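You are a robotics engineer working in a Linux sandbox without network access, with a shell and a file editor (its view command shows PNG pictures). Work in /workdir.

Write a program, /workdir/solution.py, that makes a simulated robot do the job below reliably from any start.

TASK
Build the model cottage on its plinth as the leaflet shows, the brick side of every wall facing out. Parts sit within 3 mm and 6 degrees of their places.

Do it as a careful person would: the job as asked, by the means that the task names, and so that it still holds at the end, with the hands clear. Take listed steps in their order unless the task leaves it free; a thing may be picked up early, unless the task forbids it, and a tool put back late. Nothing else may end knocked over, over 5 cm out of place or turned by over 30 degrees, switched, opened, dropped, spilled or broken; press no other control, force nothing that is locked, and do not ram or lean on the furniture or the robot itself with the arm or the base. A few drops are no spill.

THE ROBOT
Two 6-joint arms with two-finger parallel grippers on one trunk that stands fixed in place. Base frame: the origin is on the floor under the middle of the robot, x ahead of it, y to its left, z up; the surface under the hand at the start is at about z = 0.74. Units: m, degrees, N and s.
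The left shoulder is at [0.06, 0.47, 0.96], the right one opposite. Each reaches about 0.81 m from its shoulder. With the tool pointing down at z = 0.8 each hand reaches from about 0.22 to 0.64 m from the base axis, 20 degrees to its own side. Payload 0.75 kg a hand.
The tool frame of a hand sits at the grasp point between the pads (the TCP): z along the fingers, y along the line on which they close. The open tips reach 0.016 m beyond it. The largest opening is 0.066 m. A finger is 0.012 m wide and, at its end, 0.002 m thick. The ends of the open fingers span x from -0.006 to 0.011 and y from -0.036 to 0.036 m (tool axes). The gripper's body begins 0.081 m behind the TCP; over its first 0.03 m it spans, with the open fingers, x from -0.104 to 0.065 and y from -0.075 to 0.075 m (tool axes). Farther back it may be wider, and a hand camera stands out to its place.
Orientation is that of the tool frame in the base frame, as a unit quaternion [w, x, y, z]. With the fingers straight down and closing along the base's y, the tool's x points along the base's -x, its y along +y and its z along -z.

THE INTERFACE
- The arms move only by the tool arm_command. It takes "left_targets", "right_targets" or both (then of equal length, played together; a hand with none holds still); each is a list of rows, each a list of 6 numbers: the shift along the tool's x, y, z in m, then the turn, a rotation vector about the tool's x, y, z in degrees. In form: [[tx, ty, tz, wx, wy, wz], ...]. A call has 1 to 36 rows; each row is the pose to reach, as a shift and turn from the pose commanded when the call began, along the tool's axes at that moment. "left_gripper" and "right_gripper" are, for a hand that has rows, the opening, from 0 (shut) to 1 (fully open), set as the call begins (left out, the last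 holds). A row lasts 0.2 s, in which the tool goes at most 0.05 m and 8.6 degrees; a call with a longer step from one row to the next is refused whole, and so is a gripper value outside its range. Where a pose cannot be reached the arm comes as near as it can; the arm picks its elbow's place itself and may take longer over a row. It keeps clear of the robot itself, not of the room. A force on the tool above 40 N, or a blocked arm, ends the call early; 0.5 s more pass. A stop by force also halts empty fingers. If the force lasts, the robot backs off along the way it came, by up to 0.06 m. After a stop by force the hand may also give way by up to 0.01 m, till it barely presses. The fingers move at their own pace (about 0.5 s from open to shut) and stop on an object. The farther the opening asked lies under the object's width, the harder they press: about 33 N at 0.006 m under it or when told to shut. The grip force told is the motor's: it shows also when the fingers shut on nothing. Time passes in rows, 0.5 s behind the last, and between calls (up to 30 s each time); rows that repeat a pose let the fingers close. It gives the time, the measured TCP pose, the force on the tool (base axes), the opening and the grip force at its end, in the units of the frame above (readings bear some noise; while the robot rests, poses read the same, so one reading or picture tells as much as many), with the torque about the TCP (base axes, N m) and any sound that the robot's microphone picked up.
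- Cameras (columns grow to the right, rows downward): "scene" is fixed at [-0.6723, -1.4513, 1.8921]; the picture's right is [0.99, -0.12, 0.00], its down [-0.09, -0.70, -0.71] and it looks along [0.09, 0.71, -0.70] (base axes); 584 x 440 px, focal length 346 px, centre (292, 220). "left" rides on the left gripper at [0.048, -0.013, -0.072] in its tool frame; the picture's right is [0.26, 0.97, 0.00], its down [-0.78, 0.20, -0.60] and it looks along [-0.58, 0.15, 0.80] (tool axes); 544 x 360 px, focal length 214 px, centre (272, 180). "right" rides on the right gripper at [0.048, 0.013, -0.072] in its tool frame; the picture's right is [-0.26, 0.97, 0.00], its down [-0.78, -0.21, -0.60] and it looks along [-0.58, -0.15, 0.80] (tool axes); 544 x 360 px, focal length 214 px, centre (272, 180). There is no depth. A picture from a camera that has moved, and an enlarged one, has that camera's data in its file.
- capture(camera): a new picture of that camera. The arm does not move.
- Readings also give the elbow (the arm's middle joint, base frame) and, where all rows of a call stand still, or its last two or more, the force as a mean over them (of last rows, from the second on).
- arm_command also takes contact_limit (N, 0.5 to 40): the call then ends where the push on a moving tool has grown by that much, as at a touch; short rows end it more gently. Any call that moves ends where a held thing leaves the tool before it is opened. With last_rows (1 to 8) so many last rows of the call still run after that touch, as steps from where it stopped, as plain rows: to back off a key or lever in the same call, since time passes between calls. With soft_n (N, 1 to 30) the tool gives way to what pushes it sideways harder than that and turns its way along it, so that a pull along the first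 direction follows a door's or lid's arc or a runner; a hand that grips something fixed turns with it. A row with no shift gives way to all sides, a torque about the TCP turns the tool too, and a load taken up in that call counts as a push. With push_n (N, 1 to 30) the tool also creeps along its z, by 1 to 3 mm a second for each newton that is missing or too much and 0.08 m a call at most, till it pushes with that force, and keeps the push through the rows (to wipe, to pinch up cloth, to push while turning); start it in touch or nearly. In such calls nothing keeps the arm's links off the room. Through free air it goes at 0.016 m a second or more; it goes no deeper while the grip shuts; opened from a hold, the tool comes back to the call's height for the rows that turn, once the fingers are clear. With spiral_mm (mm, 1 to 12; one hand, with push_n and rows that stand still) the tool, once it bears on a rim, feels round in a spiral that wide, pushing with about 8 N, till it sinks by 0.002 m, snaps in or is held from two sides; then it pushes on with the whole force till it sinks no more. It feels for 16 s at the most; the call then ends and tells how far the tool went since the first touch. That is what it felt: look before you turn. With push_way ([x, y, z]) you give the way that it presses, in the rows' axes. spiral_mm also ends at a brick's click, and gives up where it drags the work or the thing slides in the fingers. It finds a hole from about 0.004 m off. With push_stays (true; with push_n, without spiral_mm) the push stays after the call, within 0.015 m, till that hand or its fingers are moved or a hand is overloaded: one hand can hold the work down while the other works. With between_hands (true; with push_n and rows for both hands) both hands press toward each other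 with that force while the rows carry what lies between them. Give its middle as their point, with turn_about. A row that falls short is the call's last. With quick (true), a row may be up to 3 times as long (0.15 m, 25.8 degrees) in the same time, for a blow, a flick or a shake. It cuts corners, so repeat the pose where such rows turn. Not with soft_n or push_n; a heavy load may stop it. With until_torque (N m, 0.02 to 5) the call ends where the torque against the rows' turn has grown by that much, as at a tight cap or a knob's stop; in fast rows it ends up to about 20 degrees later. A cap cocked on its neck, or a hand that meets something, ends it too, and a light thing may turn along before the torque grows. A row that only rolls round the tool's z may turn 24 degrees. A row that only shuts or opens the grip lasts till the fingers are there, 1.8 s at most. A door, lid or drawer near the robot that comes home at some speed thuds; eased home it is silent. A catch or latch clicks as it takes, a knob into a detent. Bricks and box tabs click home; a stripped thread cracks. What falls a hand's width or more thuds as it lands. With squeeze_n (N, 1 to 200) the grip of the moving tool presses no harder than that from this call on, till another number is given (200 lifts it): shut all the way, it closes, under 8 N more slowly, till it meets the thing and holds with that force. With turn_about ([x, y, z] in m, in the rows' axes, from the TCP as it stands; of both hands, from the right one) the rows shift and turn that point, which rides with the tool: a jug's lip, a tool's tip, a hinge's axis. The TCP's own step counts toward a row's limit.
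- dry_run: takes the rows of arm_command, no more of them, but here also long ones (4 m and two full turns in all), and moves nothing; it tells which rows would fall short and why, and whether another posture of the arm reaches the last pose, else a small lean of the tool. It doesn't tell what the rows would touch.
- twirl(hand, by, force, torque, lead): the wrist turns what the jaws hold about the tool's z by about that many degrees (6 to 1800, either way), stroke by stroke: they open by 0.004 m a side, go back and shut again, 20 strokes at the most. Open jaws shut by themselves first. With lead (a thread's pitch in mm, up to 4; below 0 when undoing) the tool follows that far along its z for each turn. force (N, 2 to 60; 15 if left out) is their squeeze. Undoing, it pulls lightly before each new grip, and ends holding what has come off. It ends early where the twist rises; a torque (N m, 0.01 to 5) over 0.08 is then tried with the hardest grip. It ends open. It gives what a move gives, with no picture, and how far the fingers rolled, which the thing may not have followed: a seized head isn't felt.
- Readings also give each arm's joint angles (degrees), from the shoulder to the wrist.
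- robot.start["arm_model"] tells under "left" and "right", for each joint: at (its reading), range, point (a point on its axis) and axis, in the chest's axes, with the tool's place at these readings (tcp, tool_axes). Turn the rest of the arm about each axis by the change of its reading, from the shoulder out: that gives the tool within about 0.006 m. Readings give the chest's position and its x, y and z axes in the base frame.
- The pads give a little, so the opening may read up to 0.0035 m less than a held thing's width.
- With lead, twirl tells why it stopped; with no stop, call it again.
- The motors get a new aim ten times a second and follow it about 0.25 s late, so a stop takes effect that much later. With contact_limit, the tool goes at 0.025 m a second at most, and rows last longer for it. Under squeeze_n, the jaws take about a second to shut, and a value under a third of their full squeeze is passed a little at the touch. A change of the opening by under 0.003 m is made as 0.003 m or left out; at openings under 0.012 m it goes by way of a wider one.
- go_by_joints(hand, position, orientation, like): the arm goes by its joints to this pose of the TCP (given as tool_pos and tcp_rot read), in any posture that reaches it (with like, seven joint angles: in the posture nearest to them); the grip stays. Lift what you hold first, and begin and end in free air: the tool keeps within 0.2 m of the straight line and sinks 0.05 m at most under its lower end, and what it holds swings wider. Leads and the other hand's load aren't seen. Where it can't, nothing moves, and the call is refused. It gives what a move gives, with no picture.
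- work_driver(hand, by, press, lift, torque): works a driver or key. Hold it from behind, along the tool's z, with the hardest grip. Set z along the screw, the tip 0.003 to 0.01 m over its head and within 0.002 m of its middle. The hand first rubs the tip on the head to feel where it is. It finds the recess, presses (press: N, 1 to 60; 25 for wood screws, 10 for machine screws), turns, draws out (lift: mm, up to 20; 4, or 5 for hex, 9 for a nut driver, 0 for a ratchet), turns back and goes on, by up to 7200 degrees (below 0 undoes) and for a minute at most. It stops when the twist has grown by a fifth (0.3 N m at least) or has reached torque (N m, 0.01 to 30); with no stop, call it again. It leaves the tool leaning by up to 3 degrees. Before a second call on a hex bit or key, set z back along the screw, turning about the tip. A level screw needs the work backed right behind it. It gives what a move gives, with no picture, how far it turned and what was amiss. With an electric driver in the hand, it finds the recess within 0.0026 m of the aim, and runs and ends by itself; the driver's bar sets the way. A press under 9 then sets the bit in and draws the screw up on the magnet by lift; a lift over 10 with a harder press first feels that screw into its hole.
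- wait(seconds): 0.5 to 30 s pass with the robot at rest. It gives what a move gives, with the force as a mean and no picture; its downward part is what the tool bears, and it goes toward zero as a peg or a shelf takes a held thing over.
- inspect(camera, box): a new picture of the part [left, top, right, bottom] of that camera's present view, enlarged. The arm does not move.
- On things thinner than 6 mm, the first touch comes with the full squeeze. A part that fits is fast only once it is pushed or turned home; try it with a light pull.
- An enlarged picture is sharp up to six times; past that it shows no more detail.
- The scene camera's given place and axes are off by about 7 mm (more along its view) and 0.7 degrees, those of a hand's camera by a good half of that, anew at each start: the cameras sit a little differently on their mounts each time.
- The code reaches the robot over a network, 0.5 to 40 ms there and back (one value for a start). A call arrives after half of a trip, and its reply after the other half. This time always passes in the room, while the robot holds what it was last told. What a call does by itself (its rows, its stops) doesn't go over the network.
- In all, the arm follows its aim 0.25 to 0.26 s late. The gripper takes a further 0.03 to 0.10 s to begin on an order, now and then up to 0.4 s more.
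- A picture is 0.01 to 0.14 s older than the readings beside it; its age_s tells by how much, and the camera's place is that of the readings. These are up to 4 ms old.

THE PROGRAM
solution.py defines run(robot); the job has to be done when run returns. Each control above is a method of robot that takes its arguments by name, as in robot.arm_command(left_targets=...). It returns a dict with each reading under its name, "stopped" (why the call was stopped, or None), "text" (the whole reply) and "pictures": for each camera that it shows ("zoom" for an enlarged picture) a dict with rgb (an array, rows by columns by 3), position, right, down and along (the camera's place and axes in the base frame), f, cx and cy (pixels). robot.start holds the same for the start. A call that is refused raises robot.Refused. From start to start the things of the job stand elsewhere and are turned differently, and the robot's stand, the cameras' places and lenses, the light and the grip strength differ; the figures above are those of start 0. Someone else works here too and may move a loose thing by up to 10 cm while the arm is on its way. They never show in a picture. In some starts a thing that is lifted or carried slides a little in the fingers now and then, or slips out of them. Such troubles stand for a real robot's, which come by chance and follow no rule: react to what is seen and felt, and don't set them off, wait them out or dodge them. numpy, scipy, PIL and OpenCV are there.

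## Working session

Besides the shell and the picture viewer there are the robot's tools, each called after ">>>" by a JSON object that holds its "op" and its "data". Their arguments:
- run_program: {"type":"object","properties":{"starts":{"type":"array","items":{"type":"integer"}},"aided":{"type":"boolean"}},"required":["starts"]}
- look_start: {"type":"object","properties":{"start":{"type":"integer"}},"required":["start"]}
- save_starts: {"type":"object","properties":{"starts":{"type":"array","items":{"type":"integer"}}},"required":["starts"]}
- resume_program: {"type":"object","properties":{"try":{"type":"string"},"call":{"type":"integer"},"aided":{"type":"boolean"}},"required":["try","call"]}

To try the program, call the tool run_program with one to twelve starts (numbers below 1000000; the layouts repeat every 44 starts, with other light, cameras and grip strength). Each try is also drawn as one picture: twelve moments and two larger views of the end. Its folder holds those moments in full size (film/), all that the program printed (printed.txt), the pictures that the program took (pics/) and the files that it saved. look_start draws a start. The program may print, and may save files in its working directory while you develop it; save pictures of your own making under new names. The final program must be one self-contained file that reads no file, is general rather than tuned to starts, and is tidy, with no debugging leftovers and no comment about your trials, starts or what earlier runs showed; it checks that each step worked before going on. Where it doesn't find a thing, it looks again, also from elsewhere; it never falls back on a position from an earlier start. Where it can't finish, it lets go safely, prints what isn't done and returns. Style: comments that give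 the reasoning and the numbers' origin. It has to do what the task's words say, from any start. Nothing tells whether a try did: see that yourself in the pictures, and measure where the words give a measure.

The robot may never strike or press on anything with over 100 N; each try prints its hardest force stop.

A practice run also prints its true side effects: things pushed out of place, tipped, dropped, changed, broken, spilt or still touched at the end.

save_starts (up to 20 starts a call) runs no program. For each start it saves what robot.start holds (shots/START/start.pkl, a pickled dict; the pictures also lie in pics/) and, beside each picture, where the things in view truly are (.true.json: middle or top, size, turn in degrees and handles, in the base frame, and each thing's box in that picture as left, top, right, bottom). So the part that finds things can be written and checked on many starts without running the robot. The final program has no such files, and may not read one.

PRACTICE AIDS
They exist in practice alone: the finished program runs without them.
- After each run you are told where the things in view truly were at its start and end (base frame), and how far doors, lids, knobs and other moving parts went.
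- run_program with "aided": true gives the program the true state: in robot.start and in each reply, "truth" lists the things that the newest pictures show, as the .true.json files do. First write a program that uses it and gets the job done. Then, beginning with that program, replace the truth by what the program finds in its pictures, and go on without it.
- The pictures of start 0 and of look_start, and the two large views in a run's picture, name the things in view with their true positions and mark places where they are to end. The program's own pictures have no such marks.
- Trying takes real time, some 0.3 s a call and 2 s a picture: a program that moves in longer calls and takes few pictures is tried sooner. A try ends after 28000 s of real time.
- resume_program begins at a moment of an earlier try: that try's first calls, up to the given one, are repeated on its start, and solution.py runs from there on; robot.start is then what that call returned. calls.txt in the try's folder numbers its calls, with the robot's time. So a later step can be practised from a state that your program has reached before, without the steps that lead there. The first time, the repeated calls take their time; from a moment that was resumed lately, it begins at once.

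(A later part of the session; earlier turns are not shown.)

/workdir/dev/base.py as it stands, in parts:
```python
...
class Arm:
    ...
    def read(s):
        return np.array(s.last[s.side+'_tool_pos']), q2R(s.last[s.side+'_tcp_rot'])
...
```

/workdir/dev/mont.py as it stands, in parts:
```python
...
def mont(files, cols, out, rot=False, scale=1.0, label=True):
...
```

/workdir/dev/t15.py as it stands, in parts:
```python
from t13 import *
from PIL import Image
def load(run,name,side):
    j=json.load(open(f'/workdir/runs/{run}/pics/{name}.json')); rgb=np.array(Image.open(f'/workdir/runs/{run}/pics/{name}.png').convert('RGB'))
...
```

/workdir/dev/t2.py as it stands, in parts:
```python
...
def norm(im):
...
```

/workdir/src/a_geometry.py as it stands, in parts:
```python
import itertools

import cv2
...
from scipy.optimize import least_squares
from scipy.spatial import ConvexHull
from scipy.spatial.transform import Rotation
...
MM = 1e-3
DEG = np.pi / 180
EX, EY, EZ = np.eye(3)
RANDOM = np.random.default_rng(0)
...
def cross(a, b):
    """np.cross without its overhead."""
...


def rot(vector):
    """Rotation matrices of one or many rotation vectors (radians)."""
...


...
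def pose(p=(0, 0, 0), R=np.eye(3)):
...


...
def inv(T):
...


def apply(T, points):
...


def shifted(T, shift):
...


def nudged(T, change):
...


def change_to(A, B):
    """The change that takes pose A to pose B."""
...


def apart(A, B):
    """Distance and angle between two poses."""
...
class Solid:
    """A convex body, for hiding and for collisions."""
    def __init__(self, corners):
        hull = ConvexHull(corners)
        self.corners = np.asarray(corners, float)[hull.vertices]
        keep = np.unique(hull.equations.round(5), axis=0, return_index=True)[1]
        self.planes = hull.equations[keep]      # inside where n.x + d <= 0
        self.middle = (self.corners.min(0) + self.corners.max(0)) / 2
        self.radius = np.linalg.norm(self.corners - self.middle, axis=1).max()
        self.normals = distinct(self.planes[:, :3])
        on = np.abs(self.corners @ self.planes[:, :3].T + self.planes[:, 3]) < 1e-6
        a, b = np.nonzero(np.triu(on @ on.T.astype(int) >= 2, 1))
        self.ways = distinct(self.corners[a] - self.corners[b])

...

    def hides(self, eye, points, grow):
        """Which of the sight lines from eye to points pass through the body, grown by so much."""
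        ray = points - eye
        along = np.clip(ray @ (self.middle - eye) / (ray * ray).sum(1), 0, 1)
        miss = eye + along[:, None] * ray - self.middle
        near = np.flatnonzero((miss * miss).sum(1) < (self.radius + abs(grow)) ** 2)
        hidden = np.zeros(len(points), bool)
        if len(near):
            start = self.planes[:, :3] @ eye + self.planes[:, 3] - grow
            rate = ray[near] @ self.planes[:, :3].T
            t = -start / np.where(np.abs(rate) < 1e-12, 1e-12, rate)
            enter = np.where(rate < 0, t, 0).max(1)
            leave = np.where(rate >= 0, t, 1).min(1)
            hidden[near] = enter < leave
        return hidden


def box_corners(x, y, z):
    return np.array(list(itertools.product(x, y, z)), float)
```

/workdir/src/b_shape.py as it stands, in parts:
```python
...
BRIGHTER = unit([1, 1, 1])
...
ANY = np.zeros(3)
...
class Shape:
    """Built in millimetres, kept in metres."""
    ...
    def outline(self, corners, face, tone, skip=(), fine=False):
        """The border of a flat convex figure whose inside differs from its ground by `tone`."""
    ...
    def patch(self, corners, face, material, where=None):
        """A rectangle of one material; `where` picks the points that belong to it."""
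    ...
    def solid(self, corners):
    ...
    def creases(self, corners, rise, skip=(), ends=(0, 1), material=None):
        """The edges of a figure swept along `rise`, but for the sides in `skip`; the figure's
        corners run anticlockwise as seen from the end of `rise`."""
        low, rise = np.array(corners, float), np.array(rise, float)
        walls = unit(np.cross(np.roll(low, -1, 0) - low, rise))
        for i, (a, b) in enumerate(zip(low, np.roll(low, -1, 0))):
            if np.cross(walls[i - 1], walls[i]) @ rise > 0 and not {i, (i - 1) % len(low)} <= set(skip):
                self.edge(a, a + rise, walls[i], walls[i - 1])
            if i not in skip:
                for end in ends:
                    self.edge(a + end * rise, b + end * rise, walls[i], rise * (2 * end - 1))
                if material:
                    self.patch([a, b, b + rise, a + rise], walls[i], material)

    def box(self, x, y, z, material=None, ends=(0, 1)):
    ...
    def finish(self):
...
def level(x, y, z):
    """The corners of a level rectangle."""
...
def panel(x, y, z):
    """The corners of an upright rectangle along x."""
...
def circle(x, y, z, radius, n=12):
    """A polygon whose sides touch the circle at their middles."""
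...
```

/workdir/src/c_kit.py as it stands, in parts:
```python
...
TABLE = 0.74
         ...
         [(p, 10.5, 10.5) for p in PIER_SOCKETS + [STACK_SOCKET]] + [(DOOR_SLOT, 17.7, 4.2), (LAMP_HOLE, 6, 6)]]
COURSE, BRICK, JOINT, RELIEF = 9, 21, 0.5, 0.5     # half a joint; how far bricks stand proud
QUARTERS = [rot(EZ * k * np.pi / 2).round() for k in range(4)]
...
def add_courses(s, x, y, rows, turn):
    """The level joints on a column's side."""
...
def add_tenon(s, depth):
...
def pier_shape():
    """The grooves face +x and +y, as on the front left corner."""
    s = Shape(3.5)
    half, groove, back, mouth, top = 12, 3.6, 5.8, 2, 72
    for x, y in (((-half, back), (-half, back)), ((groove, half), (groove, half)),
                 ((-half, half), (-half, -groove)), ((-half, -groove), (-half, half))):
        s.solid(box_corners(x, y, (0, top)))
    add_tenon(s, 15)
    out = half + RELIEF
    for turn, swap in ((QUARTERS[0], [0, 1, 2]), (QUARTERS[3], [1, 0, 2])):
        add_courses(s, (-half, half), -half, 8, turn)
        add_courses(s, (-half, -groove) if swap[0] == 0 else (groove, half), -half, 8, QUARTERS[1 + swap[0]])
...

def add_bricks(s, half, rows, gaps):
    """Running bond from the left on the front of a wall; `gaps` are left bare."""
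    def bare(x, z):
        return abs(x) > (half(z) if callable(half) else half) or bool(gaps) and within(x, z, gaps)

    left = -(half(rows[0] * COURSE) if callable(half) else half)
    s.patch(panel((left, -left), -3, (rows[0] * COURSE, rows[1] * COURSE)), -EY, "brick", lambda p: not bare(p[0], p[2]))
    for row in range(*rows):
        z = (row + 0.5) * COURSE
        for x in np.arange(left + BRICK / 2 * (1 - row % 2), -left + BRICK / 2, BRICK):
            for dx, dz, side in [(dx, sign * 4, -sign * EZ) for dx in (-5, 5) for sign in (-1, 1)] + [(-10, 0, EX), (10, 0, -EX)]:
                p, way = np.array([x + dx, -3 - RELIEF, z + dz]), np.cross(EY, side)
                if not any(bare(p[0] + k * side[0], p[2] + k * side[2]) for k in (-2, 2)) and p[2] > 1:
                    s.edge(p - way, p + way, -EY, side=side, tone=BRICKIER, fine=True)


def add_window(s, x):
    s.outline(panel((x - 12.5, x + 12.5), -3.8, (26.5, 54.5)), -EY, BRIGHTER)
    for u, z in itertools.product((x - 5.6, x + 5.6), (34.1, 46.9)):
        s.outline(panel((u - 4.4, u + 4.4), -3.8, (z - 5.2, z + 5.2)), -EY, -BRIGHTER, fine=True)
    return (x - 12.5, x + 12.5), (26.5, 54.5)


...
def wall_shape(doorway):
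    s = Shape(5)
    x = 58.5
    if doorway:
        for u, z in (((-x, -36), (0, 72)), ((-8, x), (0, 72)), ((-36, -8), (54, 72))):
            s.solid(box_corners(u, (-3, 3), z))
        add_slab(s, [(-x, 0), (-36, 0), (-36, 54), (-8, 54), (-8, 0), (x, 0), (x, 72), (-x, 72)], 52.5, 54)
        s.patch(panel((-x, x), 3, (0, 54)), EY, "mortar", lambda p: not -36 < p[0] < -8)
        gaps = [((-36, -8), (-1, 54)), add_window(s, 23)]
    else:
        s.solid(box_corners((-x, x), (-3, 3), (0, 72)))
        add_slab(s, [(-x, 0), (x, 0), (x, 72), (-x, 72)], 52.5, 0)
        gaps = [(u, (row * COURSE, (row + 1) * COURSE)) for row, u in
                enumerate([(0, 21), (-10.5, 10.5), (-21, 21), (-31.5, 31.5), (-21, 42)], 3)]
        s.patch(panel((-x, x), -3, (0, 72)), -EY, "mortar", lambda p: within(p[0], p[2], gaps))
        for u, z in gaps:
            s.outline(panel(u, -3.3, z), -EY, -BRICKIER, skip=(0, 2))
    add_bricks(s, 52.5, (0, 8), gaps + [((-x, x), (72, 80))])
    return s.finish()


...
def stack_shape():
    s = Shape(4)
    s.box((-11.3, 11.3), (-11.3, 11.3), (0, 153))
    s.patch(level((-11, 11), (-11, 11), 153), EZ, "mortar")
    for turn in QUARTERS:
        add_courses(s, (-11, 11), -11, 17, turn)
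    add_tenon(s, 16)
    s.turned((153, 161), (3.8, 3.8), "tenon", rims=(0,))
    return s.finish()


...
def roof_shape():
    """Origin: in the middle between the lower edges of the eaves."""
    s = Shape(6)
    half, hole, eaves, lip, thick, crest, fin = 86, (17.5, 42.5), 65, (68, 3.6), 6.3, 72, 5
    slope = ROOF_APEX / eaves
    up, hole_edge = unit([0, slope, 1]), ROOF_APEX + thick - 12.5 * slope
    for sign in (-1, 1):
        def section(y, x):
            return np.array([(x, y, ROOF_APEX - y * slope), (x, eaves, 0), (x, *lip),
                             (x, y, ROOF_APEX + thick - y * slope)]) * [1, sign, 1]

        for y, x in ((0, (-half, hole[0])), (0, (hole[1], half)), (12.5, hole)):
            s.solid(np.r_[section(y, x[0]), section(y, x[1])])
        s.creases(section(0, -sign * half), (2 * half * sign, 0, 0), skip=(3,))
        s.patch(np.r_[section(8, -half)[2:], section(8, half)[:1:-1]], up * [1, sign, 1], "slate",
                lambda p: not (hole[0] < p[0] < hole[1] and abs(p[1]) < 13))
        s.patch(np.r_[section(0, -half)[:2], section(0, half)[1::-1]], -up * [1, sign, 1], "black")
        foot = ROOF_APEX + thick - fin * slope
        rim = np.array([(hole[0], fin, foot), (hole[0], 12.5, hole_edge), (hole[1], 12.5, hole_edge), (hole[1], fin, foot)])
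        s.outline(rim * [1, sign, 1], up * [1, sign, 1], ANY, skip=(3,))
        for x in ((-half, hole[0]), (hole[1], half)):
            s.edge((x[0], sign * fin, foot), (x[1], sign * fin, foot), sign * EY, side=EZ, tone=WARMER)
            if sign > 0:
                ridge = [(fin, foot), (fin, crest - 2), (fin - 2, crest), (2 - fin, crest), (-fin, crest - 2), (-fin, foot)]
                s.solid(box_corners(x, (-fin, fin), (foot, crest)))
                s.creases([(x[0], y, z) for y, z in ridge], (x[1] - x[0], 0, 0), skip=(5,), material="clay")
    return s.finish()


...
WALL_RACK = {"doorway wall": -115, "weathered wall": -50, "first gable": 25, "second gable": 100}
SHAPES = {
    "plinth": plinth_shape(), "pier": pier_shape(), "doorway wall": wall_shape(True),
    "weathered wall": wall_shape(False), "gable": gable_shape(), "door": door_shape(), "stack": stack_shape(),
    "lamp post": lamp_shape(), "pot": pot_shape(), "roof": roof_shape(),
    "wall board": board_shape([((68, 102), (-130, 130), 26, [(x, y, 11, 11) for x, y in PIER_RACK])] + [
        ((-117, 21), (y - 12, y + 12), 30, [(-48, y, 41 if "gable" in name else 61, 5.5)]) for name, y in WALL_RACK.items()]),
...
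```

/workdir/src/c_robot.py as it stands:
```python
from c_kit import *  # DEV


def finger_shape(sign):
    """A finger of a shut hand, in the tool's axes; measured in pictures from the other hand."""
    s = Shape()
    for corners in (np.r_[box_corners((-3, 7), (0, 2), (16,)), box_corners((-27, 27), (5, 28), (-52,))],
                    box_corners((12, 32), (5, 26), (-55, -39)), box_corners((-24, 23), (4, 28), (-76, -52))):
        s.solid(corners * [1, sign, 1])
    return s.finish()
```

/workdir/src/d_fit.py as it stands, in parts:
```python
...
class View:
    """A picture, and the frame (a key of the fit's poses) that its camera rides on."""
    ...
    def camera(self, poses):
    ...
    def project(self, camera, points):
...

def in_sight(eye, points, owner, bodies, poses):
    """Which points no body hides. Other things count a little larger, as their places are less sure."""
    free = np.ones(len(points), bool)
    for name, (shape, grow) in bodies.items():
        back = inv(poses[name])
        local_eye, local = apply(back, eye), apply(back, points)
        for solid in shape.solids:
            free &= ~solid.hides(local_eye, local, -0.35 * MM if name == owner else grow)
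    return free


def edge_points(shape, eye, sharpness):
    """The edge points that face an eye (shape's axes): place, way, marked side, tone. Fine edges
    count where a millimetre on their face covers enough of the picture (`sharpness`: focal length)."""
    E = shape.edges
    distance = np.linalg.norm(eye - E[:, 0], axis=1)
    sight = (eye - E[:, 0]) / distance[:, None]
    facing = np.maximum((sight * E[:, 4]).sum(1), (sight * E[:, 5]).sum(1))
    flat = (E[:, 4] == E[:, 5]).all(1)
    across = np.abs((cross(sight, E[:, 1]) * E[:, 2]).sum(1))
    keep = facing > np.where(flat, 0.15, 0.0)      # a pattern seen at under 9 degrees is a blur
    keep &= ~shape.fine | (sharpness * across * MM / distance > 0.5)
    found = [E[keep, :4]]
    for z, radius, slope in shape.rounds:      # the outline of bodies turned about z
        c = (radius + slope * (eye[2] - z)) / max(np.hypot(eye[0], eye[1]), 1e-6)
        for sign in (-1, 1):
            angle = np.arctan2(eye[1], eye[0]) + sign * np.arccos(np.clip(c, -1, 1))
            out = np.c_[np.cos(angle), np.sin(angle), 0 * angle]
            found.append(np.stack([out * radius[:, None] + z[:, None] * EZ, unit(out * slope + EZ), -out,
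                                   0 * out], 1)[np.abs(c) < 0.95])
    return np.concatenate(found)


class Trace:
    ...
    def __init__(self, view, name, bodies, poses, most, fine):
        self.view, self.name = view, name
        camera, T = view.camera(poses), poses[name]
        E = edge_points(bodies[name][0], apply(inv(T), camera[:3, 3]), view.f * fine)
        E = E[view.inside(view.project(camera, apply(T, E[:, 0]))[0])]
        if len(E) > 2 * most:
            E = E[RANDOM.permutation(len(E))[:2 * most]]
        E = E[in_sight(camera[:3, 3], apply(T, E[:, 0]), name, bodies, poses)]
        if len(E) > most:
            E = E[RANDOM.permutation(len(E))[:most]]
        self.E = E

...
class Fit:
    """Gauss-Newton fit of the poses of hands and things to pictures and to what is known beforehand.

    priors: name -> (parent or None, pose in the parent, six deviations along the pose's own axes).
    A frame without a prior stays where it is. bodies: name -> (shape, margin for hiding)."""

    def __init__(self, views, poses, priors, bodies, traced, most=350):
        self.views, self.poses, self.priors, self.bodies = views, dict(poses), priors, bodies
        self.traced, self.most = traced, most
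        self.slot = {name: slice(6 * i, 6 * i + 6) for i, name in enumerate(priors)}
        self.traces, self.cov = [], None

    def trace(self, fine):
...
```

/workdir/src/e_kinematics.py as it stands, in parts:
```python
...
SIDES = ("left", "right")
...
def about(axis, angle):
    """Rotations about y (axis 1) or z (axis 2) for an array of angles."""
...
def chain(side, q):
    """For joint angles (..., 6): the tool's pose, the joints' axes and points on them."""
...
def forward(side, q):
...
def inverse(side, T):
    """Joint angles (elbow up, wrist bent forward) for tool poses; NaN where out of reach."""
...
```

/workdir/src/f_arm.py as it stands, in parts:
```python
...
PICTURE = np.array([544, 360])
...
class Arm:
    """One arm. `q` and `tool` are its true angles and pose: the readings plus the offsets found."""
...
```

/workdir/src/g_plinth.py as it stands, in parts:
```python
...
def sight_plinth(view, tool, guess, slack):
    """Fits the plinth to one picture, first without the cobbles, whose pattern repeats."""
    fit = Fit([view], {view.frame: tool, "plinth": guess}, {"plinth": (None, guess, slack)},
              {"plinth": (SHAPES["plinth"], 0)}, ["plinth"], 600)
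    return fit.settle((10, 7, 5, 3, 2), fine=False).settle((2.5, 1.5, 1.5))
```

View /tmp/m.png

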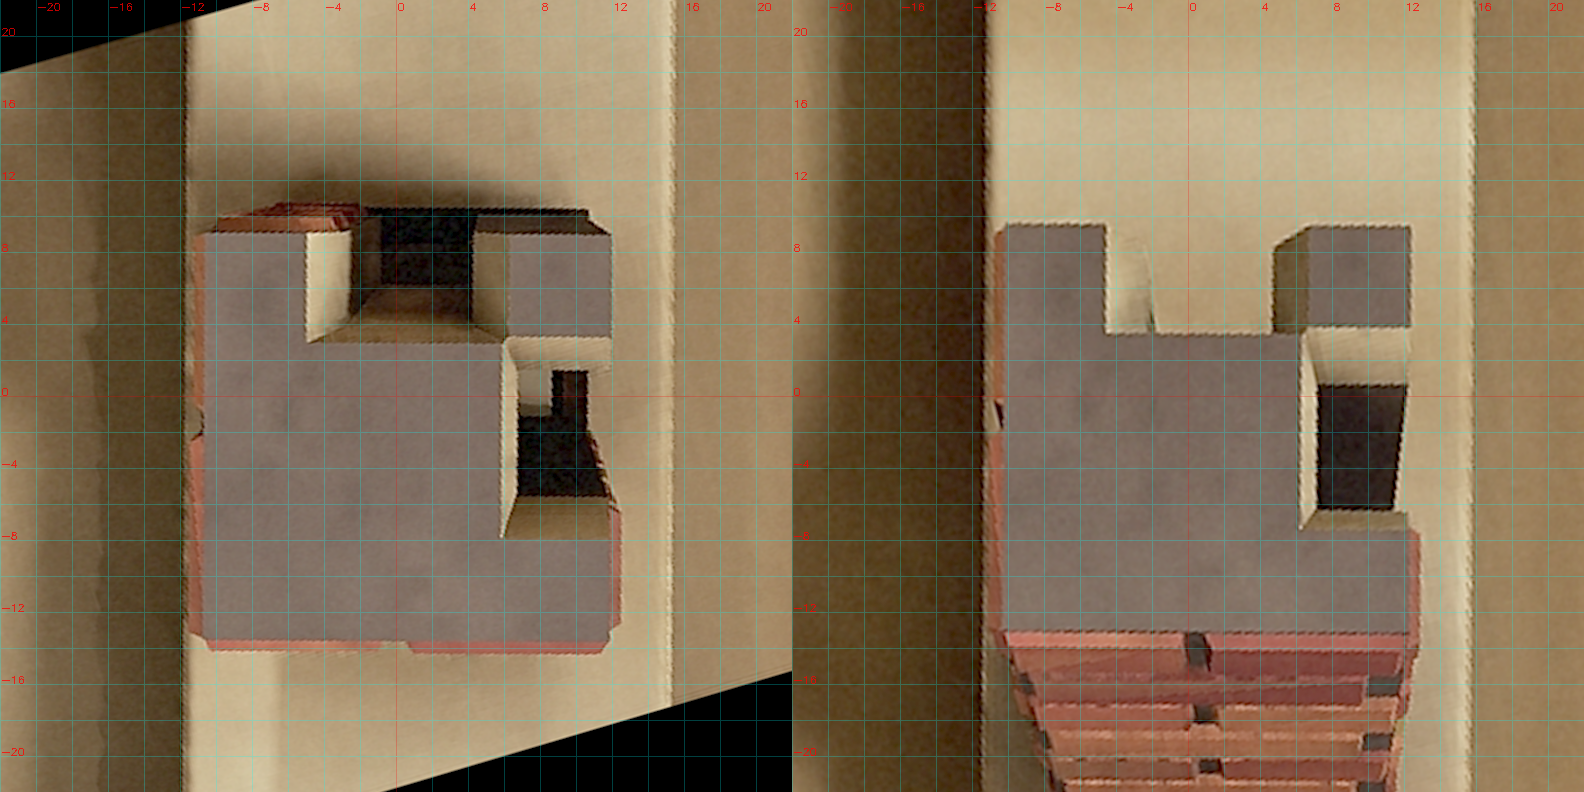

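```bash
cd /workdir; python3 - <<'E'
s=open('/workdir/src/b_shape.py').read()
s=s.replace("and not {i, (i - 1) % len(low)} <= set(skip):","and not {i, (i - 1) % len(low)} & set(skip):")
open('/workdir/src/b_shape.py','w').write(s)
s=open('/workdir/src/c_kit.py').read()
s=s.replace("9, 21, 0.5, 0.5 ","9, 21, 0.7, 0.7 ")
a=s.index('    half, groove, back, mouth, top'); b=s.index('def add_bricks')
s=s[:a]+'''    half, groove, back, mouth, top = 11.3, 3.55, 6, 5.65, 72
    for x, y in (((-half, back), (-half, back)), ((groove, half), (groove, half)),
                 ((-half, half), (-half, -groove)), ((-half, -groove), (-half, half))):
        s.solid(box_corners(x, y, (0, top)))
    add_tenon(s, 15)
    out = half + RELIEF / 2
    for turn, swap in ((QUARTERS[0], [0, 1, 2]), (QUARTERS[3], [1, 0, 2])):
        add_courses(s, (-half, half), -half, 8, turn)
        add_courses(s, (-half, -groove) if swap[0] == 0 else (groove, half), -half, 8, QUARTERS[1 + swap[0]])

        def edge(a, b, *faces):
            s.edge(*(np.array(v, float)[swap] for v in (a, b) + faces))

        edge((-half, -out, top), (half, -out, top), -EY, EZ)
        edge((-half, -out, 0), (half, -out, 0), -EY, -EZ)
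        edge((out, -out, 0), (out, -out, top), EX, -EY)
        edge((out, -half, 0), (out, -groove, 0), EX, -EZ)
        edge((half, groove, 0), (half, half, 0), EX, -EZ)
        edge((out, -half, top), (out, -mouth, top), EX, EZ)
        edge((half, mouth, top), (half, half, top), EX, EZ)
        edge((out, -groove - 0.3, 0), (out, -groove - 0.3, top - 4), EX, EY)
        edge((half, groove, 0), (half, groove, top - 4), EX, -EY)
        rim = np.array([(half, -mouth, top), (back - 0.7, -mouth, top), (back - 0.7, mouth, top), (half, mouth, top)])
        s.outline(rim[:, swap], EZ, ANY, skip=(3,))
        s.patch(np.array([(half, -3, 0), (half, half, 0), (half, half, top), (half, -3, top)])[:, swap], EX[swap], "mortar")
    s.edge((-out, -out, 0), (-out, -out, top), -EX, -EY)
    s.edge((half, half, 0), (half, half, top), EX, EY)
    s.patch(level((-half, back), (-half, back), top), EZ, "mortar")
    return s.finish()


'''+s[b:]
s=s.replace("s.outline(panel((x - 12.5, x + 12.5), -3.8, (26.5, 54.5)), -EY, BRIGHTER)","s.outline(panel((x - 12.4, x + 12.4), -3.9, (26.7, 54)), -EY, BRIGHTER)")
s=s.replace("(34.1, 46.9)","(34.1, 46.7)").replace("(z - 5.2, z + 5.2)","(z - 4.95, z + 4.95)").replace("add_window(s, 23)","add_window(s, 23.5)")
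s=s.replace("(dx, sign * 4, -sign * EZ) for dx in (-5, 5) for sign in (-1, 1)] + [(-10, 0, EX), (10, 0, -EX)]","(dx, sign * 3.8, -sign * EZ) for dx in (-5, 5) for sign in (-1, 1)] + [(-9.8, 0, EX), (9.8, 0, -EX)]")
s=s.replace("-3 - RELIEF, z + dz","-3.5, z + dz").replace("(-36, 0), (-36, 54), (-8, 54), (-8, 0)","(-36.2, 0), (-36.2, 54), (-7.8, 54), (-7.8, 0)").replace("((-x, -36), (0, 72)), ((-8, x), (0, 72)), ((-36, -8), (54, 72))","((-x, -36.2), (0, 72)), ((-7.8, x), (0, 72)), ((-37, -7), (54, 72))")
s=s.replace("s.box((-11.3, 11.3), (-11.3, 11.3), (0, 153))","s.box((-10.65, 10.65), (-10.65, 10.65), (0, 153))").replace("add_courses(s, (-11, 11), -11, 17, turn)","add_courses(s, (-10.3, 10.3), -10.3, 17, turn)").replace("level((-11, 11), (-11, 11), 153)","level((-10.3, 10.3), (-10.3, 10.3), 153)")
s=s.replace("(68, 3.6), 6.3, 72, 5","(68, 4), 6.5, 72, 5").replace("[(fin, foot), (fin, crest - 2), (fin - 2, crest), (2 - fin, crest), (-fin, crest - 2), (-fin, foot)]","[(fin, foot), (fin, crest - 2.4), (fin - 2.2, crest), (2.2 - fin, crest), (-fin, crest - 2.4), (-fin, foot)]")
s=s.replace("s.solid(box_corners(x, (-fin, fin), (foot, crest)))","s.solid([(u, y, z) for u in x for y, z in ridge])")
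open('/workdir/src/c_kit.py','w').write(s)
E
cat >> dev/t16.py <<'E'
E
OMP_NUM_THREADS=1 python3 dev/t16.py pier stack roof; python3 -c "
import cv2; cv2.imwrite('/tmp/m.png',cv2.resize(cv2.imread('/tmp/m.png')[:720],None,fx=.85,fy=.85,interpolation=cv2.INTER_AREA))"
```

```text
1.748675907 pier [0.55 0.71 0.73 0.66 0.64 0.71 0.69 0.67]
2.462981528 stack [0.76 0.74 0.74 0.71 0.73 0.75 0.75]
   way [0. 0. 1.] at [10.6 10.6  0. ] move [-0.24 -0.2   0.01] n 194 w 0.75
   way [0. 1. 0.] at [ -9.    0.  -14.5] move [ 0.54  0.01 -0.26] n 16 w 0.82
   way [1. 0. 0.] at [  0.    9.  -14.5] move [ 0.01 -0.5  -0.29] n 20 w 0.82
   way [1. 0. 0.] at [ 0.  10.6  0. ] move [ 0.01 -0.33 -0.13] n 25 w 0.89
3.202064643 roof [0.6  0.69 0.71 0.62 0.71 0.7  0.7 ]
   way [1. 0. 0.] at [  0. -68.   4.] move [-0.   -0.04  0.36] n 82 w 0.73
   way [1. 0. 0.] at [ 0.  -5.  69.6] move [ 0.   -0.42 -0.03] n 47 w 0.73
   way [1. 0. 0.] at [ 0.  -2.8 72. ] move [-0.    0.38  0.02] n 43 w 0.85
   way [1. 0. 0.] at [ 0.   2.8 72. ] move [-0.   -0.43  0.07] n 67 w 0.89
   way [1. 0. 0.] at [ 0.   5.  69.6] move [ 0.    0.56 -0.05] n 71 w 0.69
   way [1. 0. 0.] at [ 0. 68.  4.] move [ 0.   -0.01  0.36] n 111 w 0.72
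```

View /tmp/m.png

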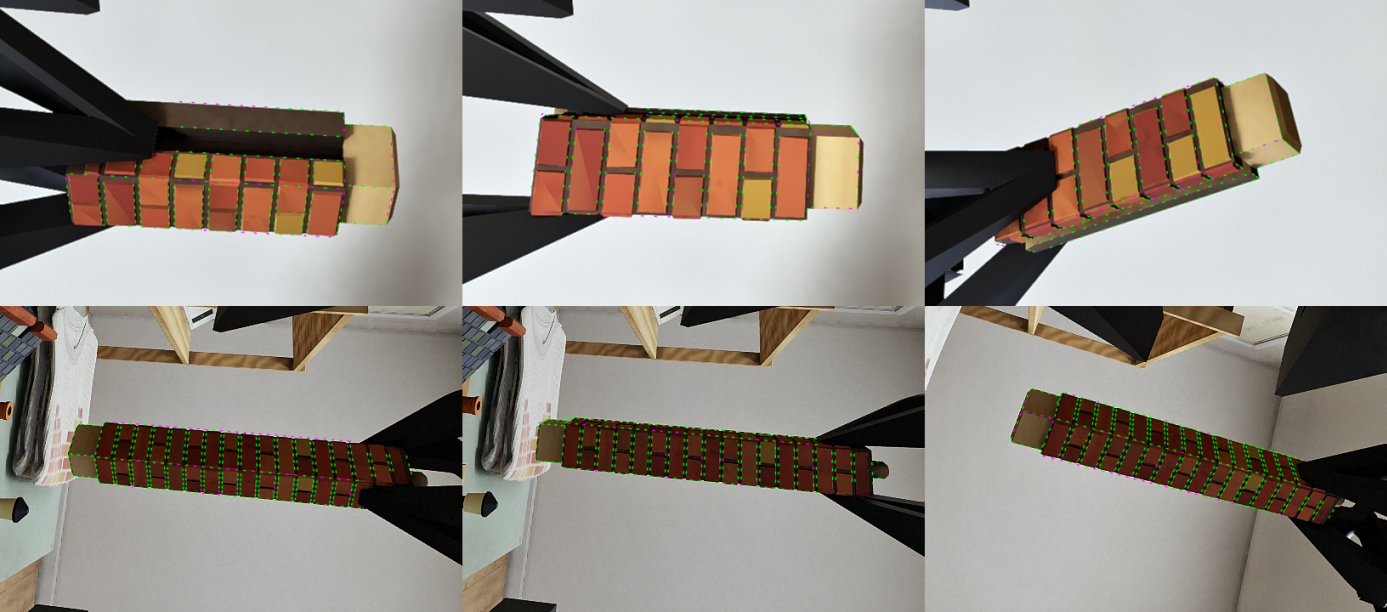

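```bash
cd /workdir; sed -i 's/s.box((-10.65, 10.65), (-10.65, 10.65), (0, 153))/s.box((-10.5, 10.5), (-10.5, 10.5), (0, 153))/' src/c_kit.py; cat > dev/truth.py <<'E'
import json,glob,numpy as np
def things(i):
    out={}
    for f in sorted(glob.glob(f'/workdir/shots/{i}/pics/*.true.json')):
        for t in json.load(open(f))['things']: out[(t['name'],tuple(t['centre']))]=t
    d={}
    for t in out.values(): d.setdefault(t['name'],[]).append(t)
    return d
if __name__=='__main__':
    np.set_printoptions(precision=3,suppress=True,linewidth=170)
    A={}
    for i in range(44):
        d=things(i); w=d.get('wall parts board')
        if not w: print(i,'no wall board'); continue
        for n,ts in d.items():
            for t in ts: A.setdefault(n,[]).append(np.r_[np.array(t['centre'])-[*w[0]['centre'][:2],0],t['size'],t['yaw'],t['tilt']])
    for n,a in A.items(): a=np.array(a); print(n,len(a),'\n   ',a.min(0),'\n   ',a.max(0))
    print([ (i,len(things(i).get('corner pier',[]))) for i in range(44) if len(things(i).get('corner pier',[]))<4])
    print(np.array([things(i)['wall parts board'][0]['centre'][:2] for i in range(44) if 'wall parts board' in things(i)]).T)
E
python3 dev/truth.py
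```

```text
cottage plinth 44 
    [  -0.027   -0.3      0.753    0.21     0.172    0.026 -100.       0.   ] 
    [  0.039  -0.254   0.753   0.21    0.172   0.026 -76.      0.   ]
corner pier 176 
    [  -0.167   -0.212    0.752    0.024    0.024    0.087 -177.       0.   ] 
    [  0.219   0.028   0.794   0.024   0.024   0.087 179.     94.   ]
doorway wall 44 
    [ -0.118   0.042   0.786   0.117   0.006   0.072 -93.      0.   ] 
    [ -0.112   0.054   0.786   0.117   0.006   0.072 -87.      0.   ]
weathered wall 44 
    [ -0.053   0.045   0.786   0.117   0.006   0.072 -93.      0.   ] 
    [ -0.048   0.05    0.786   0.117   0.006   0.072 -87.      0.   ]
gable wall 88 
    [  0.022   0.042   0.81    0.109   0.006   0.121 -93.      0.   ] 
    [  0.102   0.053   0.81    0.109   0.006   0.121 -87.      0.   ]
model door 44 
    [ -0.105  -0.469   0.79    0.032   0.005   0.068 -97.      0.   ] 
    [ -0.052  -0.447   0.79    0.032   0.005   0.068 -85.      0.   ]
chimney stack 44 
    [ -0.113  -0.638   0.839   0.022   0.022   0.178 -97.      0.   ] 
    [ -0.053  -0.617   0.839   0.022   0.022   0.178 -85.      0.   ]
model lamp post 43 
    [ -0.106  -0.533   0.799   0.017   0.017   0.097 -97.      0.   ] 
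    [ -0.054  -0.512   0.799   0.017   0.017   0.097 -85.      0.   ]
slate roof 44 
    [  0.039  -0.537   0.784   0.172   0.136   0.072 -97.      0.   ] 
    [  0.091  -0.51    0.784   0.172   0.136   0.072 -85.      0.   ]
chimney pot 37 
    [ -0.041  -0.653   0.76    0.018   0.018   0.024 -97.      0.   ] 
    [  0.021  -0.632   0.76    0.018   0.018   0.024 -85.      0.   ]
wall parts board 44 
    [  0.      0.      0.755   0.25    0.29    0.03  -93.      0.   ] 
    [  0.      0.      0.755   0.25    0.29    0.03  -87.      0.   ]
roof parts board 44 
    [ -0.022  -0.554   0.753   0.25    0.29    0.026 -97.      0.   ] 
    [  0.031  -0.532   0.753   0.25    0.29    0.026 -85.      0.   ]
folded t-shirt 1 
    [  0.01   -0.848   0.771   0.215   0.244   0.021 -89.      0.   ] 
    [  0.01   -0.848   0.771   0.215   0.244   0.021 -89.      0.   ]
[]
[[0.41  0.41  0.41  0.41  0.41  0.41  0.51  0.415 0.41  0.41  0.46  0.409 0.51  0.41  0.41  0.41  0.46  0.41  0.41  0.51  0.41  0.41  0.515 0.454 0.41  0.41  0.46
  0.41  0.41  0.46  0.409 0.41  0.413 0.46  0.469 0.41  0.509 0.51  0.41  0.46  0.46  0.415 0.41  0.41 ]
 [0.235 0.235 0.335 0.285 0.285 0.335 0.185 0.289 0.285 0.385 0.235 0.278 0.335 0.335 0.235 0.285 0.235 0.385 0.285 0.234 0.285 0.285 0.295 0.228 0.285 0.335 0.335
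  0.185 0.285 0.185 0.29  0.385 0.332 0.235 0.244 0.185 0.231 0.185 0.285 0.235 0.185 0.296 0.285 0.185]]
```

```bash
cd /workdir; python3 - <<'E'
s=open('src/a_geometry.py').read()
a=s.index('    def hides'); b=s.index('def box_corners')
s=s[:a]+'''    def hides(self, eyes, points, grow):
        """Which sight lines from eyes to points pass through the body, grown by so much."""
        ray = points - eyes
        eyes = eyes + 0 * ray
        along = np.clip((ray * (self.middle - eyes)).sum(1) / (ray * ray).sum(1), 0, 1)
        miss = eyes + along[:, None] * ray - self.middle
        near = np.flatnonzero((miss * miss).sum(1) < (self.radius + 2 * abs(grow)) ** 2)
        hidden = np.zeros(len(points), bool)
        if len(near):
            start = eyes[near] @ self.planes[:, :3].T + self.planes[:, 3] - grow
            rate = ray[near] @ self.planes[:, :3].T
            t = -start / np.where(np.abs(rate) < 1e-12, 1e-12, rate)
            enter = np.where(rate < 0, t, 0).max(1)
            leave = np.where(rate >= 0, t, 1).min(1)
            hidden[near] = (enter < leave) & (start.max(1) > 0.004)     # a camera's own housing hides nothing
        return hidden


def clearance(moving, fixed, cap):
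    """The least gap, up to `cap`, between moving bodies [(solid, n poses)] and fixed ones [(solid, pose)]."""
    gaps = np.full(len(moving[0][1]), cap)
    bounds = np.array([(c.min(0), c.max(0)) for c in (apply(T, solid.corners) for solid, T in fixed)])
    for solid, T in moving if len(gaps) else ():
        corners = solid.corners @ np.swapaxes(T[:, :3, :3], 1, 2) + T[:, None, :3, 3]
        low, high = corners.min(1), corners.max(1)
        for k in np.flatnonzero(np.maximum(low.min(0) - bounds[:, 1], bounds[:, 0] - high.max(0)).max(1) < cap):
            least = np.maximum(low - bounds[k, 1], bounds[k, 0] - high).max(1)
            near = np.flatnonzero((least < gaps) & (gaps > 0))
            if len(near):
                gap = fixed[k][0].gap(solid, inv(fixed[k][1]) @ T[near])
                gaps[near] = np.minimum(gaps[near], np.maximum(least[near], gap))
    return gaps


'''+s[b:]
s=s.replace('import itertools\n','import functools\nimport itertools\n').replace('from scipy.spatial import ConvexHull','from scipy.sparse.csgraph import dijkstra\nfrom scipy.spatial import ConvexHull')
open('src/a_geometry.py','w').write(s)
E
cat > src/c_robot.py <<'E'
from c_kit import *  # DEV


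def block_shape(*bodies):
    s = Shape()
    for corners in bodies:
        s.solid(corners)
    return s.finish()


@functools.lru_cache(maxsize=None)
def hand_shape(side, opening):
    """A hand in the tool's axes, its fingers so many whole millimetres apart; measured in
    pictures from the other hand."""
    finger = (np.r_[box_corners((-3, 7), (0, 2), (16,)), box_corners((-27, 27), (5, 28), (-52,))],
              box_corners((12, 32), (5, 26), (-55, -39)), box_corners((-24, 23), (4, 28), (-76, -52)))
    lens = np.array([55, -14 if side == "left" else 14, -81])
    return block_shape(
        *((corners + [0, opening / 2, 0]) * [1, sign, 1] for corners in finger for sign in (1, -1)),
        box_corners((-25, 25), (-76, 76), (-97, -72)),                                       # rail
        box_corners((-70, 16), (-23, 23), (-136, -85)),                                      # motor
        box_corners((-23, 23), (-23, 23), (-13, 13)) @ rot(EY * 25 * DEG).T + [-86, 0, -117],  # idle camera
        box_corners((-9, 9), (-9, 9), (-9, 9)) @ rot(EY * -36 * DEG).T + lens,               # camera
        box_corners((25, 50), (lens[1] - 4, lens[1] + 4), (-90, -78)),                       # its stalk
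        np.r_[circle(0, 0, -132, 38, 8), circle(0, 0, -230, 38, 8)])                         # wrist


FOREARM_SHAPE = block_shape(np.r_[circle(0, 0, -30, 36, 8), circle(0, 0, 300, 36, 8)])
# The table, and the robot's own platform and mast (base axes).
SURROUNDINGS = block_shape(box_corners((100, 1500), (-1200, 1200), (600, 1000 * TABLE)),
                           box_corners((-300, 140), (-560, 560), (600, 980)),
                           box_corners((-300, 100), (-130, 130), (980, 1900)))
# The leaflet leans on its stand behind the kit. It is kept clear of with a good margin;
# origin: on the table midway between the two boards.
LEAFLET = block_shape(np.r_[box_corners((225, 480), (-245, 245), (0,)), box_corners((325, 480), (-245, 245), (290,))])
E
cat > src/h_room.py <<'E'
from c_robot import *  # DEV
from f_arm import *  # DEV

# ----------------------------------------------------------------------------
# Moving about without touching anything
# ----------------------------------------------------------------------------
OTHER = dict(zip(SIDES, SIDES[::-1]))
DOWN = np.diag([-1.0, 1, -1])
# The joints' ranges less a margin. The elbow stays bent by 15 degrees, as a stretched arm
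# is hard to steer, and the wrist by 18, as its two roll joints would line up.
LOWEST = np.array([-110, -60, 26, -168, 18, -168]) * DEG
HIGHEST = np.array([110, 66, 150, 168, 121, 168]) * DEG
EFFORT = np.array([1.5, 1.5, 1.2, 0.6, 0.6, 0.35])      # how much a joint's turning counts in a way's length
HOME = {side: inverse(side, pose((0.24, y, 1.10), DOWN)) for side, y in zip(SIDES, (0.56, -0.56))}


class Trouble(Exception):
    """A step did not work; the message says what was seen or felt."""


def allowed(Q):
    """Within the ranges; the bulky side of the hand must not fold back against the forearm."""
    folded = Q[..., 4] + 22 * DEG * np.maximum(0, -np.cos(Q[..., 5])) > HIGHEST[4]
    return ((Q > LOWEST) & (Q < HIGHEST)).all(-1) & ~folded


def strain(Q):
    """A cost for postures near full stretch, a straight wrist or the ends of the ranges."""
    room = np.minimum(Q - LOWEST, HIGHEST - Q) / (np.array([10, 10, 22, 60, 20, 20]) * DEG)
    return (np.clip(1 - room, 0, 1) ** 2).sum(-1)


def opening_of(width):
    return int(round(width / MM))


class Room:
    """The arms, and the things as far as they are known."""

    def __init__(self, robot):
        self.robot = robot
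        self.arms = {side: Arm(robot, side) for side in SIDES}
        self.shapes = {"surroundings": SURROUNDINGS}
        self.places = {"surroundings": np.eye(4)}       # things at rest
        self.held = {}                                  # side -> (name, pose in the tool)

    def links(self, side, Q, width):
        """An arm's bodies at many postures: [(name, shape, poses)]."""
        tool, axes, points = chain(side, Q)
        y, z = axes[..., 2, :], axes[..., 3, :]
        return [(side, hand_shape(side, opening_of(width)), tool),
                (side + " forearm", FOREARM_SHAPE, pose(points[..., 2, :], np.stack([cross(y, z), y, z], -1)))]

    def bodies(self, sides=SIDES, without=()):
        """All that is there now, with the given arms and their loads: [(name, shape, pose)]."""
        found = [(name, self.shapes[name], T) for name, T in self.places.items()]
        for side in sides:
            arm = self.arms[side]
            found += self.links(side, arm.q, arm.width)
            if side in self.held:
                name, grasp = self.held[side]
                found.append((name, self.shapes[name], arm.tool @ grasp))
        return [body for body in found if body[0] not in without]

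    def gaps(self, side, Q, others, width=None, load=None, cap=0.025):
        """How clear an arm, with a load (shape, pose in the tool), stays of other bodies."""
        moving = self.links(side, Q, self.arms[side].width if width is None else width)
        if load:
            moving.append((None, load[0], moving[0][2] @ load[1]))
        return clearance(solids_of(moving), solids_of(others), cap)

    def load(self, side):
        if side in self.held:
            return self.shapes[self.held[side][0]], self.held[side][1]
        return None

    def route(self, side, goal, margin=0.016):
        """Via points from here to a posture, or None: the shortest way through a net of likely
        postures, whose links are checked only when a way uses them."""
        start, others, load = self.arms[side].q, self.bodies([OTHER[side]]), self.load(side)
        ends = np.array([start, goal])
        tools, end_gaps = forward(side, ends), np.maximum(self.gaps(side, ends, others, load=load), 0)
        nodes = [ends, [HOME[side]]]
        for d in (0.04, 0.09, 0.16):
            nodes += [inverse(side, shifted(tools, EZ * d)), inverse(side, tools @ pose(-EZ * d)),
                      ends - np.array([0, 2.2 * d, 0, 0, 0, 0]), ends + np.array([0, -4 * d, 2.5 * d, 0, 0, 0])]
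        nodes = np.concatenate(nodes)
        likely = nodes[np.isfinite(nodes).all(1)]
        a, b = likely[RANDOM.integers(len(likely), size=(2, 70))]
        nodes = np.r_[likely, a + (b - a) * RANDOM.random((70, 6)) + RANDOM.normal(size=(70, 6)) * 6 * DEG]

        def clear(Q):
            # Close to the ends the way need not be clearer than they are.
            away = np.linalg.norm(forward(side, Q)[:, None, :3, 3] - tools[:, :3, 3], axis=2)
            need = np.minimum(margin, (end_gaps - 1.5 * MM + 0.15 * away).min(1))
            return (self.gaps(side, Q, others, load=load, cap=margin) >= need) | (need < 0)

        nodes = nodes[(np.arange(len(nodes)) < 2) | allowed(nodes) & clear(nodes)]
        costs = np.linalg.norm((nodes[:, None] - nodes) * EFFORT, axis=2) + 0.2
        checked = set()
        for _ in range(200):
            total, previous = dijkstra(costs, indices=0, return_predecessors=True)
            if not np.isfinite(total[1]):
                break
            way = [1]
            while way[0]:
                way.insert(0, previous[way[0]])
            for i, k in set(zip(way, way[1:])) - checked:
                share = np.linspace(0, 1, int(costs[i, k] / 0.025))[:, None]     # about every centimetre
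                if not clear(nodes[i] + share * (nodes[k] - nodes[i])).all():
                    costs[i, k] = costs[k, i] = 0
                    break
                checked.add((i, k))
            else:
                return nodes[way[1:]]
        return None

    def go(self, side, goal):
        """Brings an arm to a posture, sending the other one home if it is in the way."""
        way, other = self.route(side, goal), OTHER[side]
        if way is None and np.abs(self.arms[other].q - HOME[other]).max() > 0.1:
            aside = self.route(other, HOME[other])
            if aside is not None:
                self.follow(other, aside)
                way = self.route(side, goal)
        if way is None:
            way = self.route(side, goal, margin=0.007)
        if way is None:
            raise Trouble(f"no free way for the {side} arm")
        self.follow(side, way)

    def follow(self, side, path, stride=None, **options):
        stopped = self.arms[side].follow(path, stride or (0.025 if side in self.held else 0.04), **options)
        if stopped:
            raise Trouble(f"the {side} arm was stopped: {stopped}")

    def line(self, side, goal):
        """The postures along a straight way of the tool to a pose."""
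        here = self.arms[side].tool
        distance, angle = apart(here, goal)
        n = int(max(distance / 0.03, angle / (8 * DEG))) + 1
        path = inverse(side, nudged(here, change_to(here, goal) * np.arange(1, n + 1)[:, None] / n))
        if not ((path > LOWEST - 9 * DEG) & (path < HIGHEST + 4 * DEG)).all():
            raise Trouble(f"a straight move is out of the {side} arm's reach")
        return path

    def slide(self, side, goal, stride=0.012, **options):
        self.follow(side, self.line(side, goal), stride, **options)

    def viewpoints(self, side, points, distance, others, elevation=(25, 90), count=250, margin=0.02):
        """Free postures that aim the camera at points, their cameras, and which points each one sees."""
        arm, n = self.arms[side], 30 * count
        bearing, roll = RANDOM.uniform(-np.pi, np.pi, (2, n))
        R = about(2, bearing) @ about(1, np.pi / 2 + RANDOM.uniform(*elevation, n) * DEG) @ about(2, roll)
        # The fingers leave the picture free from the tool's z axis to 25 degrees beside it.
        turn = R @ about(1, 12 * DEG)
        eyes = (points.min(0) + points.max(0)) / 2 - RANDOM.uniform(*distance, (n, 1)) * R[:, :, 2]
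        Q = inverse(side, pose(eyes - turn @ arm.mount[:3, 3], turn))
        Q = Q[allowed(Q) & (np.abs(Q[:, 3]) < 100 * DEG)][:2 * count]
        Q = Q[self.gaps(side, Q, others, load=self.load(side), cap=margin) >= margin][:count]
        return Q, forward(side, Q) @ arm.mount, self.visible(side, Q, points, others)

    def visible(self, side, Q, points, others):
        """For each posture, which of the points are in the picture and not hidden."""
        arm, tools = self.arms[side], forward(side, Q)
        local = (points - tools[:, None, :3, 3]) @ tools[:, :3, :3]
        seen = (local - arm.mount[:3, 3]) @ arm.mount[:3, :3]
        free = (np.abs(seen[..., :2]) * arm.f < seen[..., 2:] * (PICTURE / 2 - 6)).all(2)
        own = [(side, hand_shape(side, opening_of(arm.width)), np.eye(4))]
        own += [("load", *self.load(side))] if side in self.held else []
        free[free] = unhidden(arm.mount[:3, 3], local[free], own, 2 * MM)
        view, point = np.nonzero(free)
        free[free] = unhidden((tools @ arm.mount)[view, :3, 3], points[point], others, -0.5 * MM)
        return free


def solids_of(bodies):
    return [(solid, T) for _, shape, T in bodies for solid in shape.solids]
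E
python3 - <<'E'
s=open('/workdir/src/d_fit.py').read()
a=s.index('def in_sight'); b=s.index('def edge_points')
s=s[:a]+'''def unhidden(eyes, points, bodies, grow, owner=None):
    """Which points none of the bodies [(name, shape, pose)] hides. They count as grown by so
    much, as their places are unsure; not so the one that the points lie on."""
    free = np.ones(len(points), bool)
    for name, shape, T in bodies if len(points) else ():
        back = inv(T)
        local_eyes, local = apply(back, eyes), apply(back, points)
        if shape.bounds.hides(local_eyes, local, max(grow, 0)).any() or shape.bounds.near(local_eyes):
            for solid in shape.solids:
                free &= ~solid.hides(local_eyes, local, -0.4 * MM if name == owner else grow)
    return free


'''+s[b:]
s=s.replace("E = E[in_sight(camera[:3, 3], apply(T, E[:, 0]), name, bodies, poses)]","E = E[unhidden(camera[:3, 3], apply(T, E[:, 0]), [(n, bodies[n], poses[n]) for n in bodies], 1.2 * MM, name)]")
s=s.replace("edge_points(bodies[name][0],","edge_points(bodies[name],").replace("bodies: name -> (shape, margin for hiding).","bodies: name -> shape.")
open('/workdir/src/d_fit.py','w').write(s)
s=open('/workdir/src/b_shape.py').read()
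s=s.replace('''        self.middle = (self.corners.min(0) + self.corners.max(0)) / 2
        self.radius = np.linalg.norm(self.corners - self.middle, axis=1).max()
''','''        self.bounds = Solid(box_corners(*zip(self.corners.min(0), self.corners.max(0))))
        self.middle = self.bounds.middle
''')
open('/workdir/src/b_shape.py','w').write(s)
s=open('/workdir/src/a_geometry.py').read()
s=s.replace('''    def hides(self''','''    def near(self, points):
        return ((points @ self.planes[:, :3].T + self.planes[:, 3]).max(-1) < 0.01).any()

    def hides(self''')
open('/workdir/src/a_geometry.py','w').write(s)
s=open('/workdir/src/g_plinth.py').read()
s=s.replace('{"plinth": (SHAPES["plinth"], 0)}','{"plinth": SHAPES["plinth"]}')
open('/workdir/src/g_plinth.py','w').write(s)
E
cat > dev/world.py <<'E'
"""true poses of the things from the saved starts (development only)"""
from util import *
from h_room import *
import truth
NAMES={'cottage plinth':'plinth','doorway wall':'doorway wall','weathered wall':'weathered wall','model door':'door','chimney stack':'stack','model lamp post':'lamp post','slate roof':'roof','chimney pot':'pot','wall parts board':'wall board','roof parts board':'roof board','corner pier':'pier','gable wall':'gable'}
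def true_pose(kind,t):
    R=rot(EZ*t['yaw']*DEG); sh=SHAPES[kind]
    if t['tilt']>3: R=R@rot(EY*t['tilt']*DEG)
    return pose(np.array(t['centre'])-R@sh.middle,R)
def true_places(i):
    P={};S={}
    for n,ts in truth.things(i%44).items():
        if n not in NAMES: continue
        k=NAMES[n]
        for j,t in enumerate(sorted(ts,key=lambda t:t['centre'][0])):
            name=k if k not in('pier','gable') else f'pier {j+1}' if k=='pier' else ('first gable','second gable')[j]
            P[name]=true_pose(k,t); S[name]=SHAPES[k]
    for n,xy,z in (('pot',(.099,-.013),.008),('lamp post',(-.021,-.085),.026)):
        if n not in P: P[n]=P['roof board']@pose([*xy,z]); S[n]=SHAPES[n]
    m=(P['wall board'][:3,3]+P['roof board'][:3,3])/2
    P['leaflet']=pose(m); S['leaflet']=LEAFLET
    return P,S
def wire(o,bodies,gain=.7,col=(0,255,0)):
    V=View(o,'c',np.eye(4)); im=(255*(o['rgb'][:,:,::-1]/255.)**gain).astype(np.uint8).copy()
    for n,sh,T in bodies:
        for s in sh.solids:
            on=np.abs(s.corners@s.planes[:,:3].T+s.planes[:,3])<1e-6; px,d=V.project(o['cam'],apply(T,s.corners))
            for a,b in zip(*np.nonzero(np.triu(on@on.T.astype(int)>=2,1))):
                if min(d[a],d[b])>.02: cv2.line(im,tuple((px[a]*16).astype(int)),tuple((px[b]*16).astype(int)),col,1,cv2.LINE_AA,4)
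    return cv2.rotate(im,cv2.ROTATE_180)
E
cat > dev/t18.py <<'E'
from t15 import *
from world import *
P,S=true_places(0)
print({n:(inv(P['roof board'])@P[n])[:3,3]*1e3 for n in ('door','stack','lamp post','pot','roof')})
B=[(n,S[n],P[n]) for n in ('leaflet','wall board','roof board')]
mont([wire(load(*a),B) for a in (('009_start0','022_left','left'),('008_start0','003_right','right'),('008_start0','011_right','right'),('008_start0','016_right','right'),('009_start0','010_left','left'),('009_start0','014_left','left'))],3,'/tmp/m.png')
R=[]
for i in range(44):
    d=truth.things(i); P,S=true_places(i)
    R.append([(inv(P['roof board'])@P[n])[:3,3]*1e3 for n in ('door','stack','lamp post','pot','roof')]+[(inv(P['wall board'])@P[n])[:3,3]*1e3 for n in WALL_RACK])
print(np.median(R,0),np.std(R,0))
E
OMP_NUM_THREADS=1 python3 dev/t18.py
```

```text
{'door': array([-84.54, -84.49,  26.  ]), 'stack': array([ 84.51, -85.54,  26.5 ]), 'lamp post': array([-19.51, -85.35,  25.5 ]), 'pot': array([100.23, -12.25,   8.  ]), 'roof': array([-20.04,  59.66,   8.  ])}
[[ -85.    -85.     26.  ]
 [  85.    -85.     26.5 ]
 [ -20.    -85.     25.5 ]
 [  99.91  -12.      8.  ]
 [ -20.     60.      8.  ]
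 [ -48.   -115.     10.  ]
 [ -48.    -50.     10.  ]
 [ -48.     25.      9.5 ]
 [ -48.    100.      9.5 ]] [[0.64 0.49 0.  ]
 [0.6  0.58 0.  ]
 [0.62 0.32 0.07]
 [0.5  0.72 0.  ]
 [0.41 0.3  0.  ]
 [0.33 0.24 0.  ]
 [0.25 0.16 0.  ]
 [0.19 0.14 0.  ]
 [0.38 0.13 0.  ]]
```

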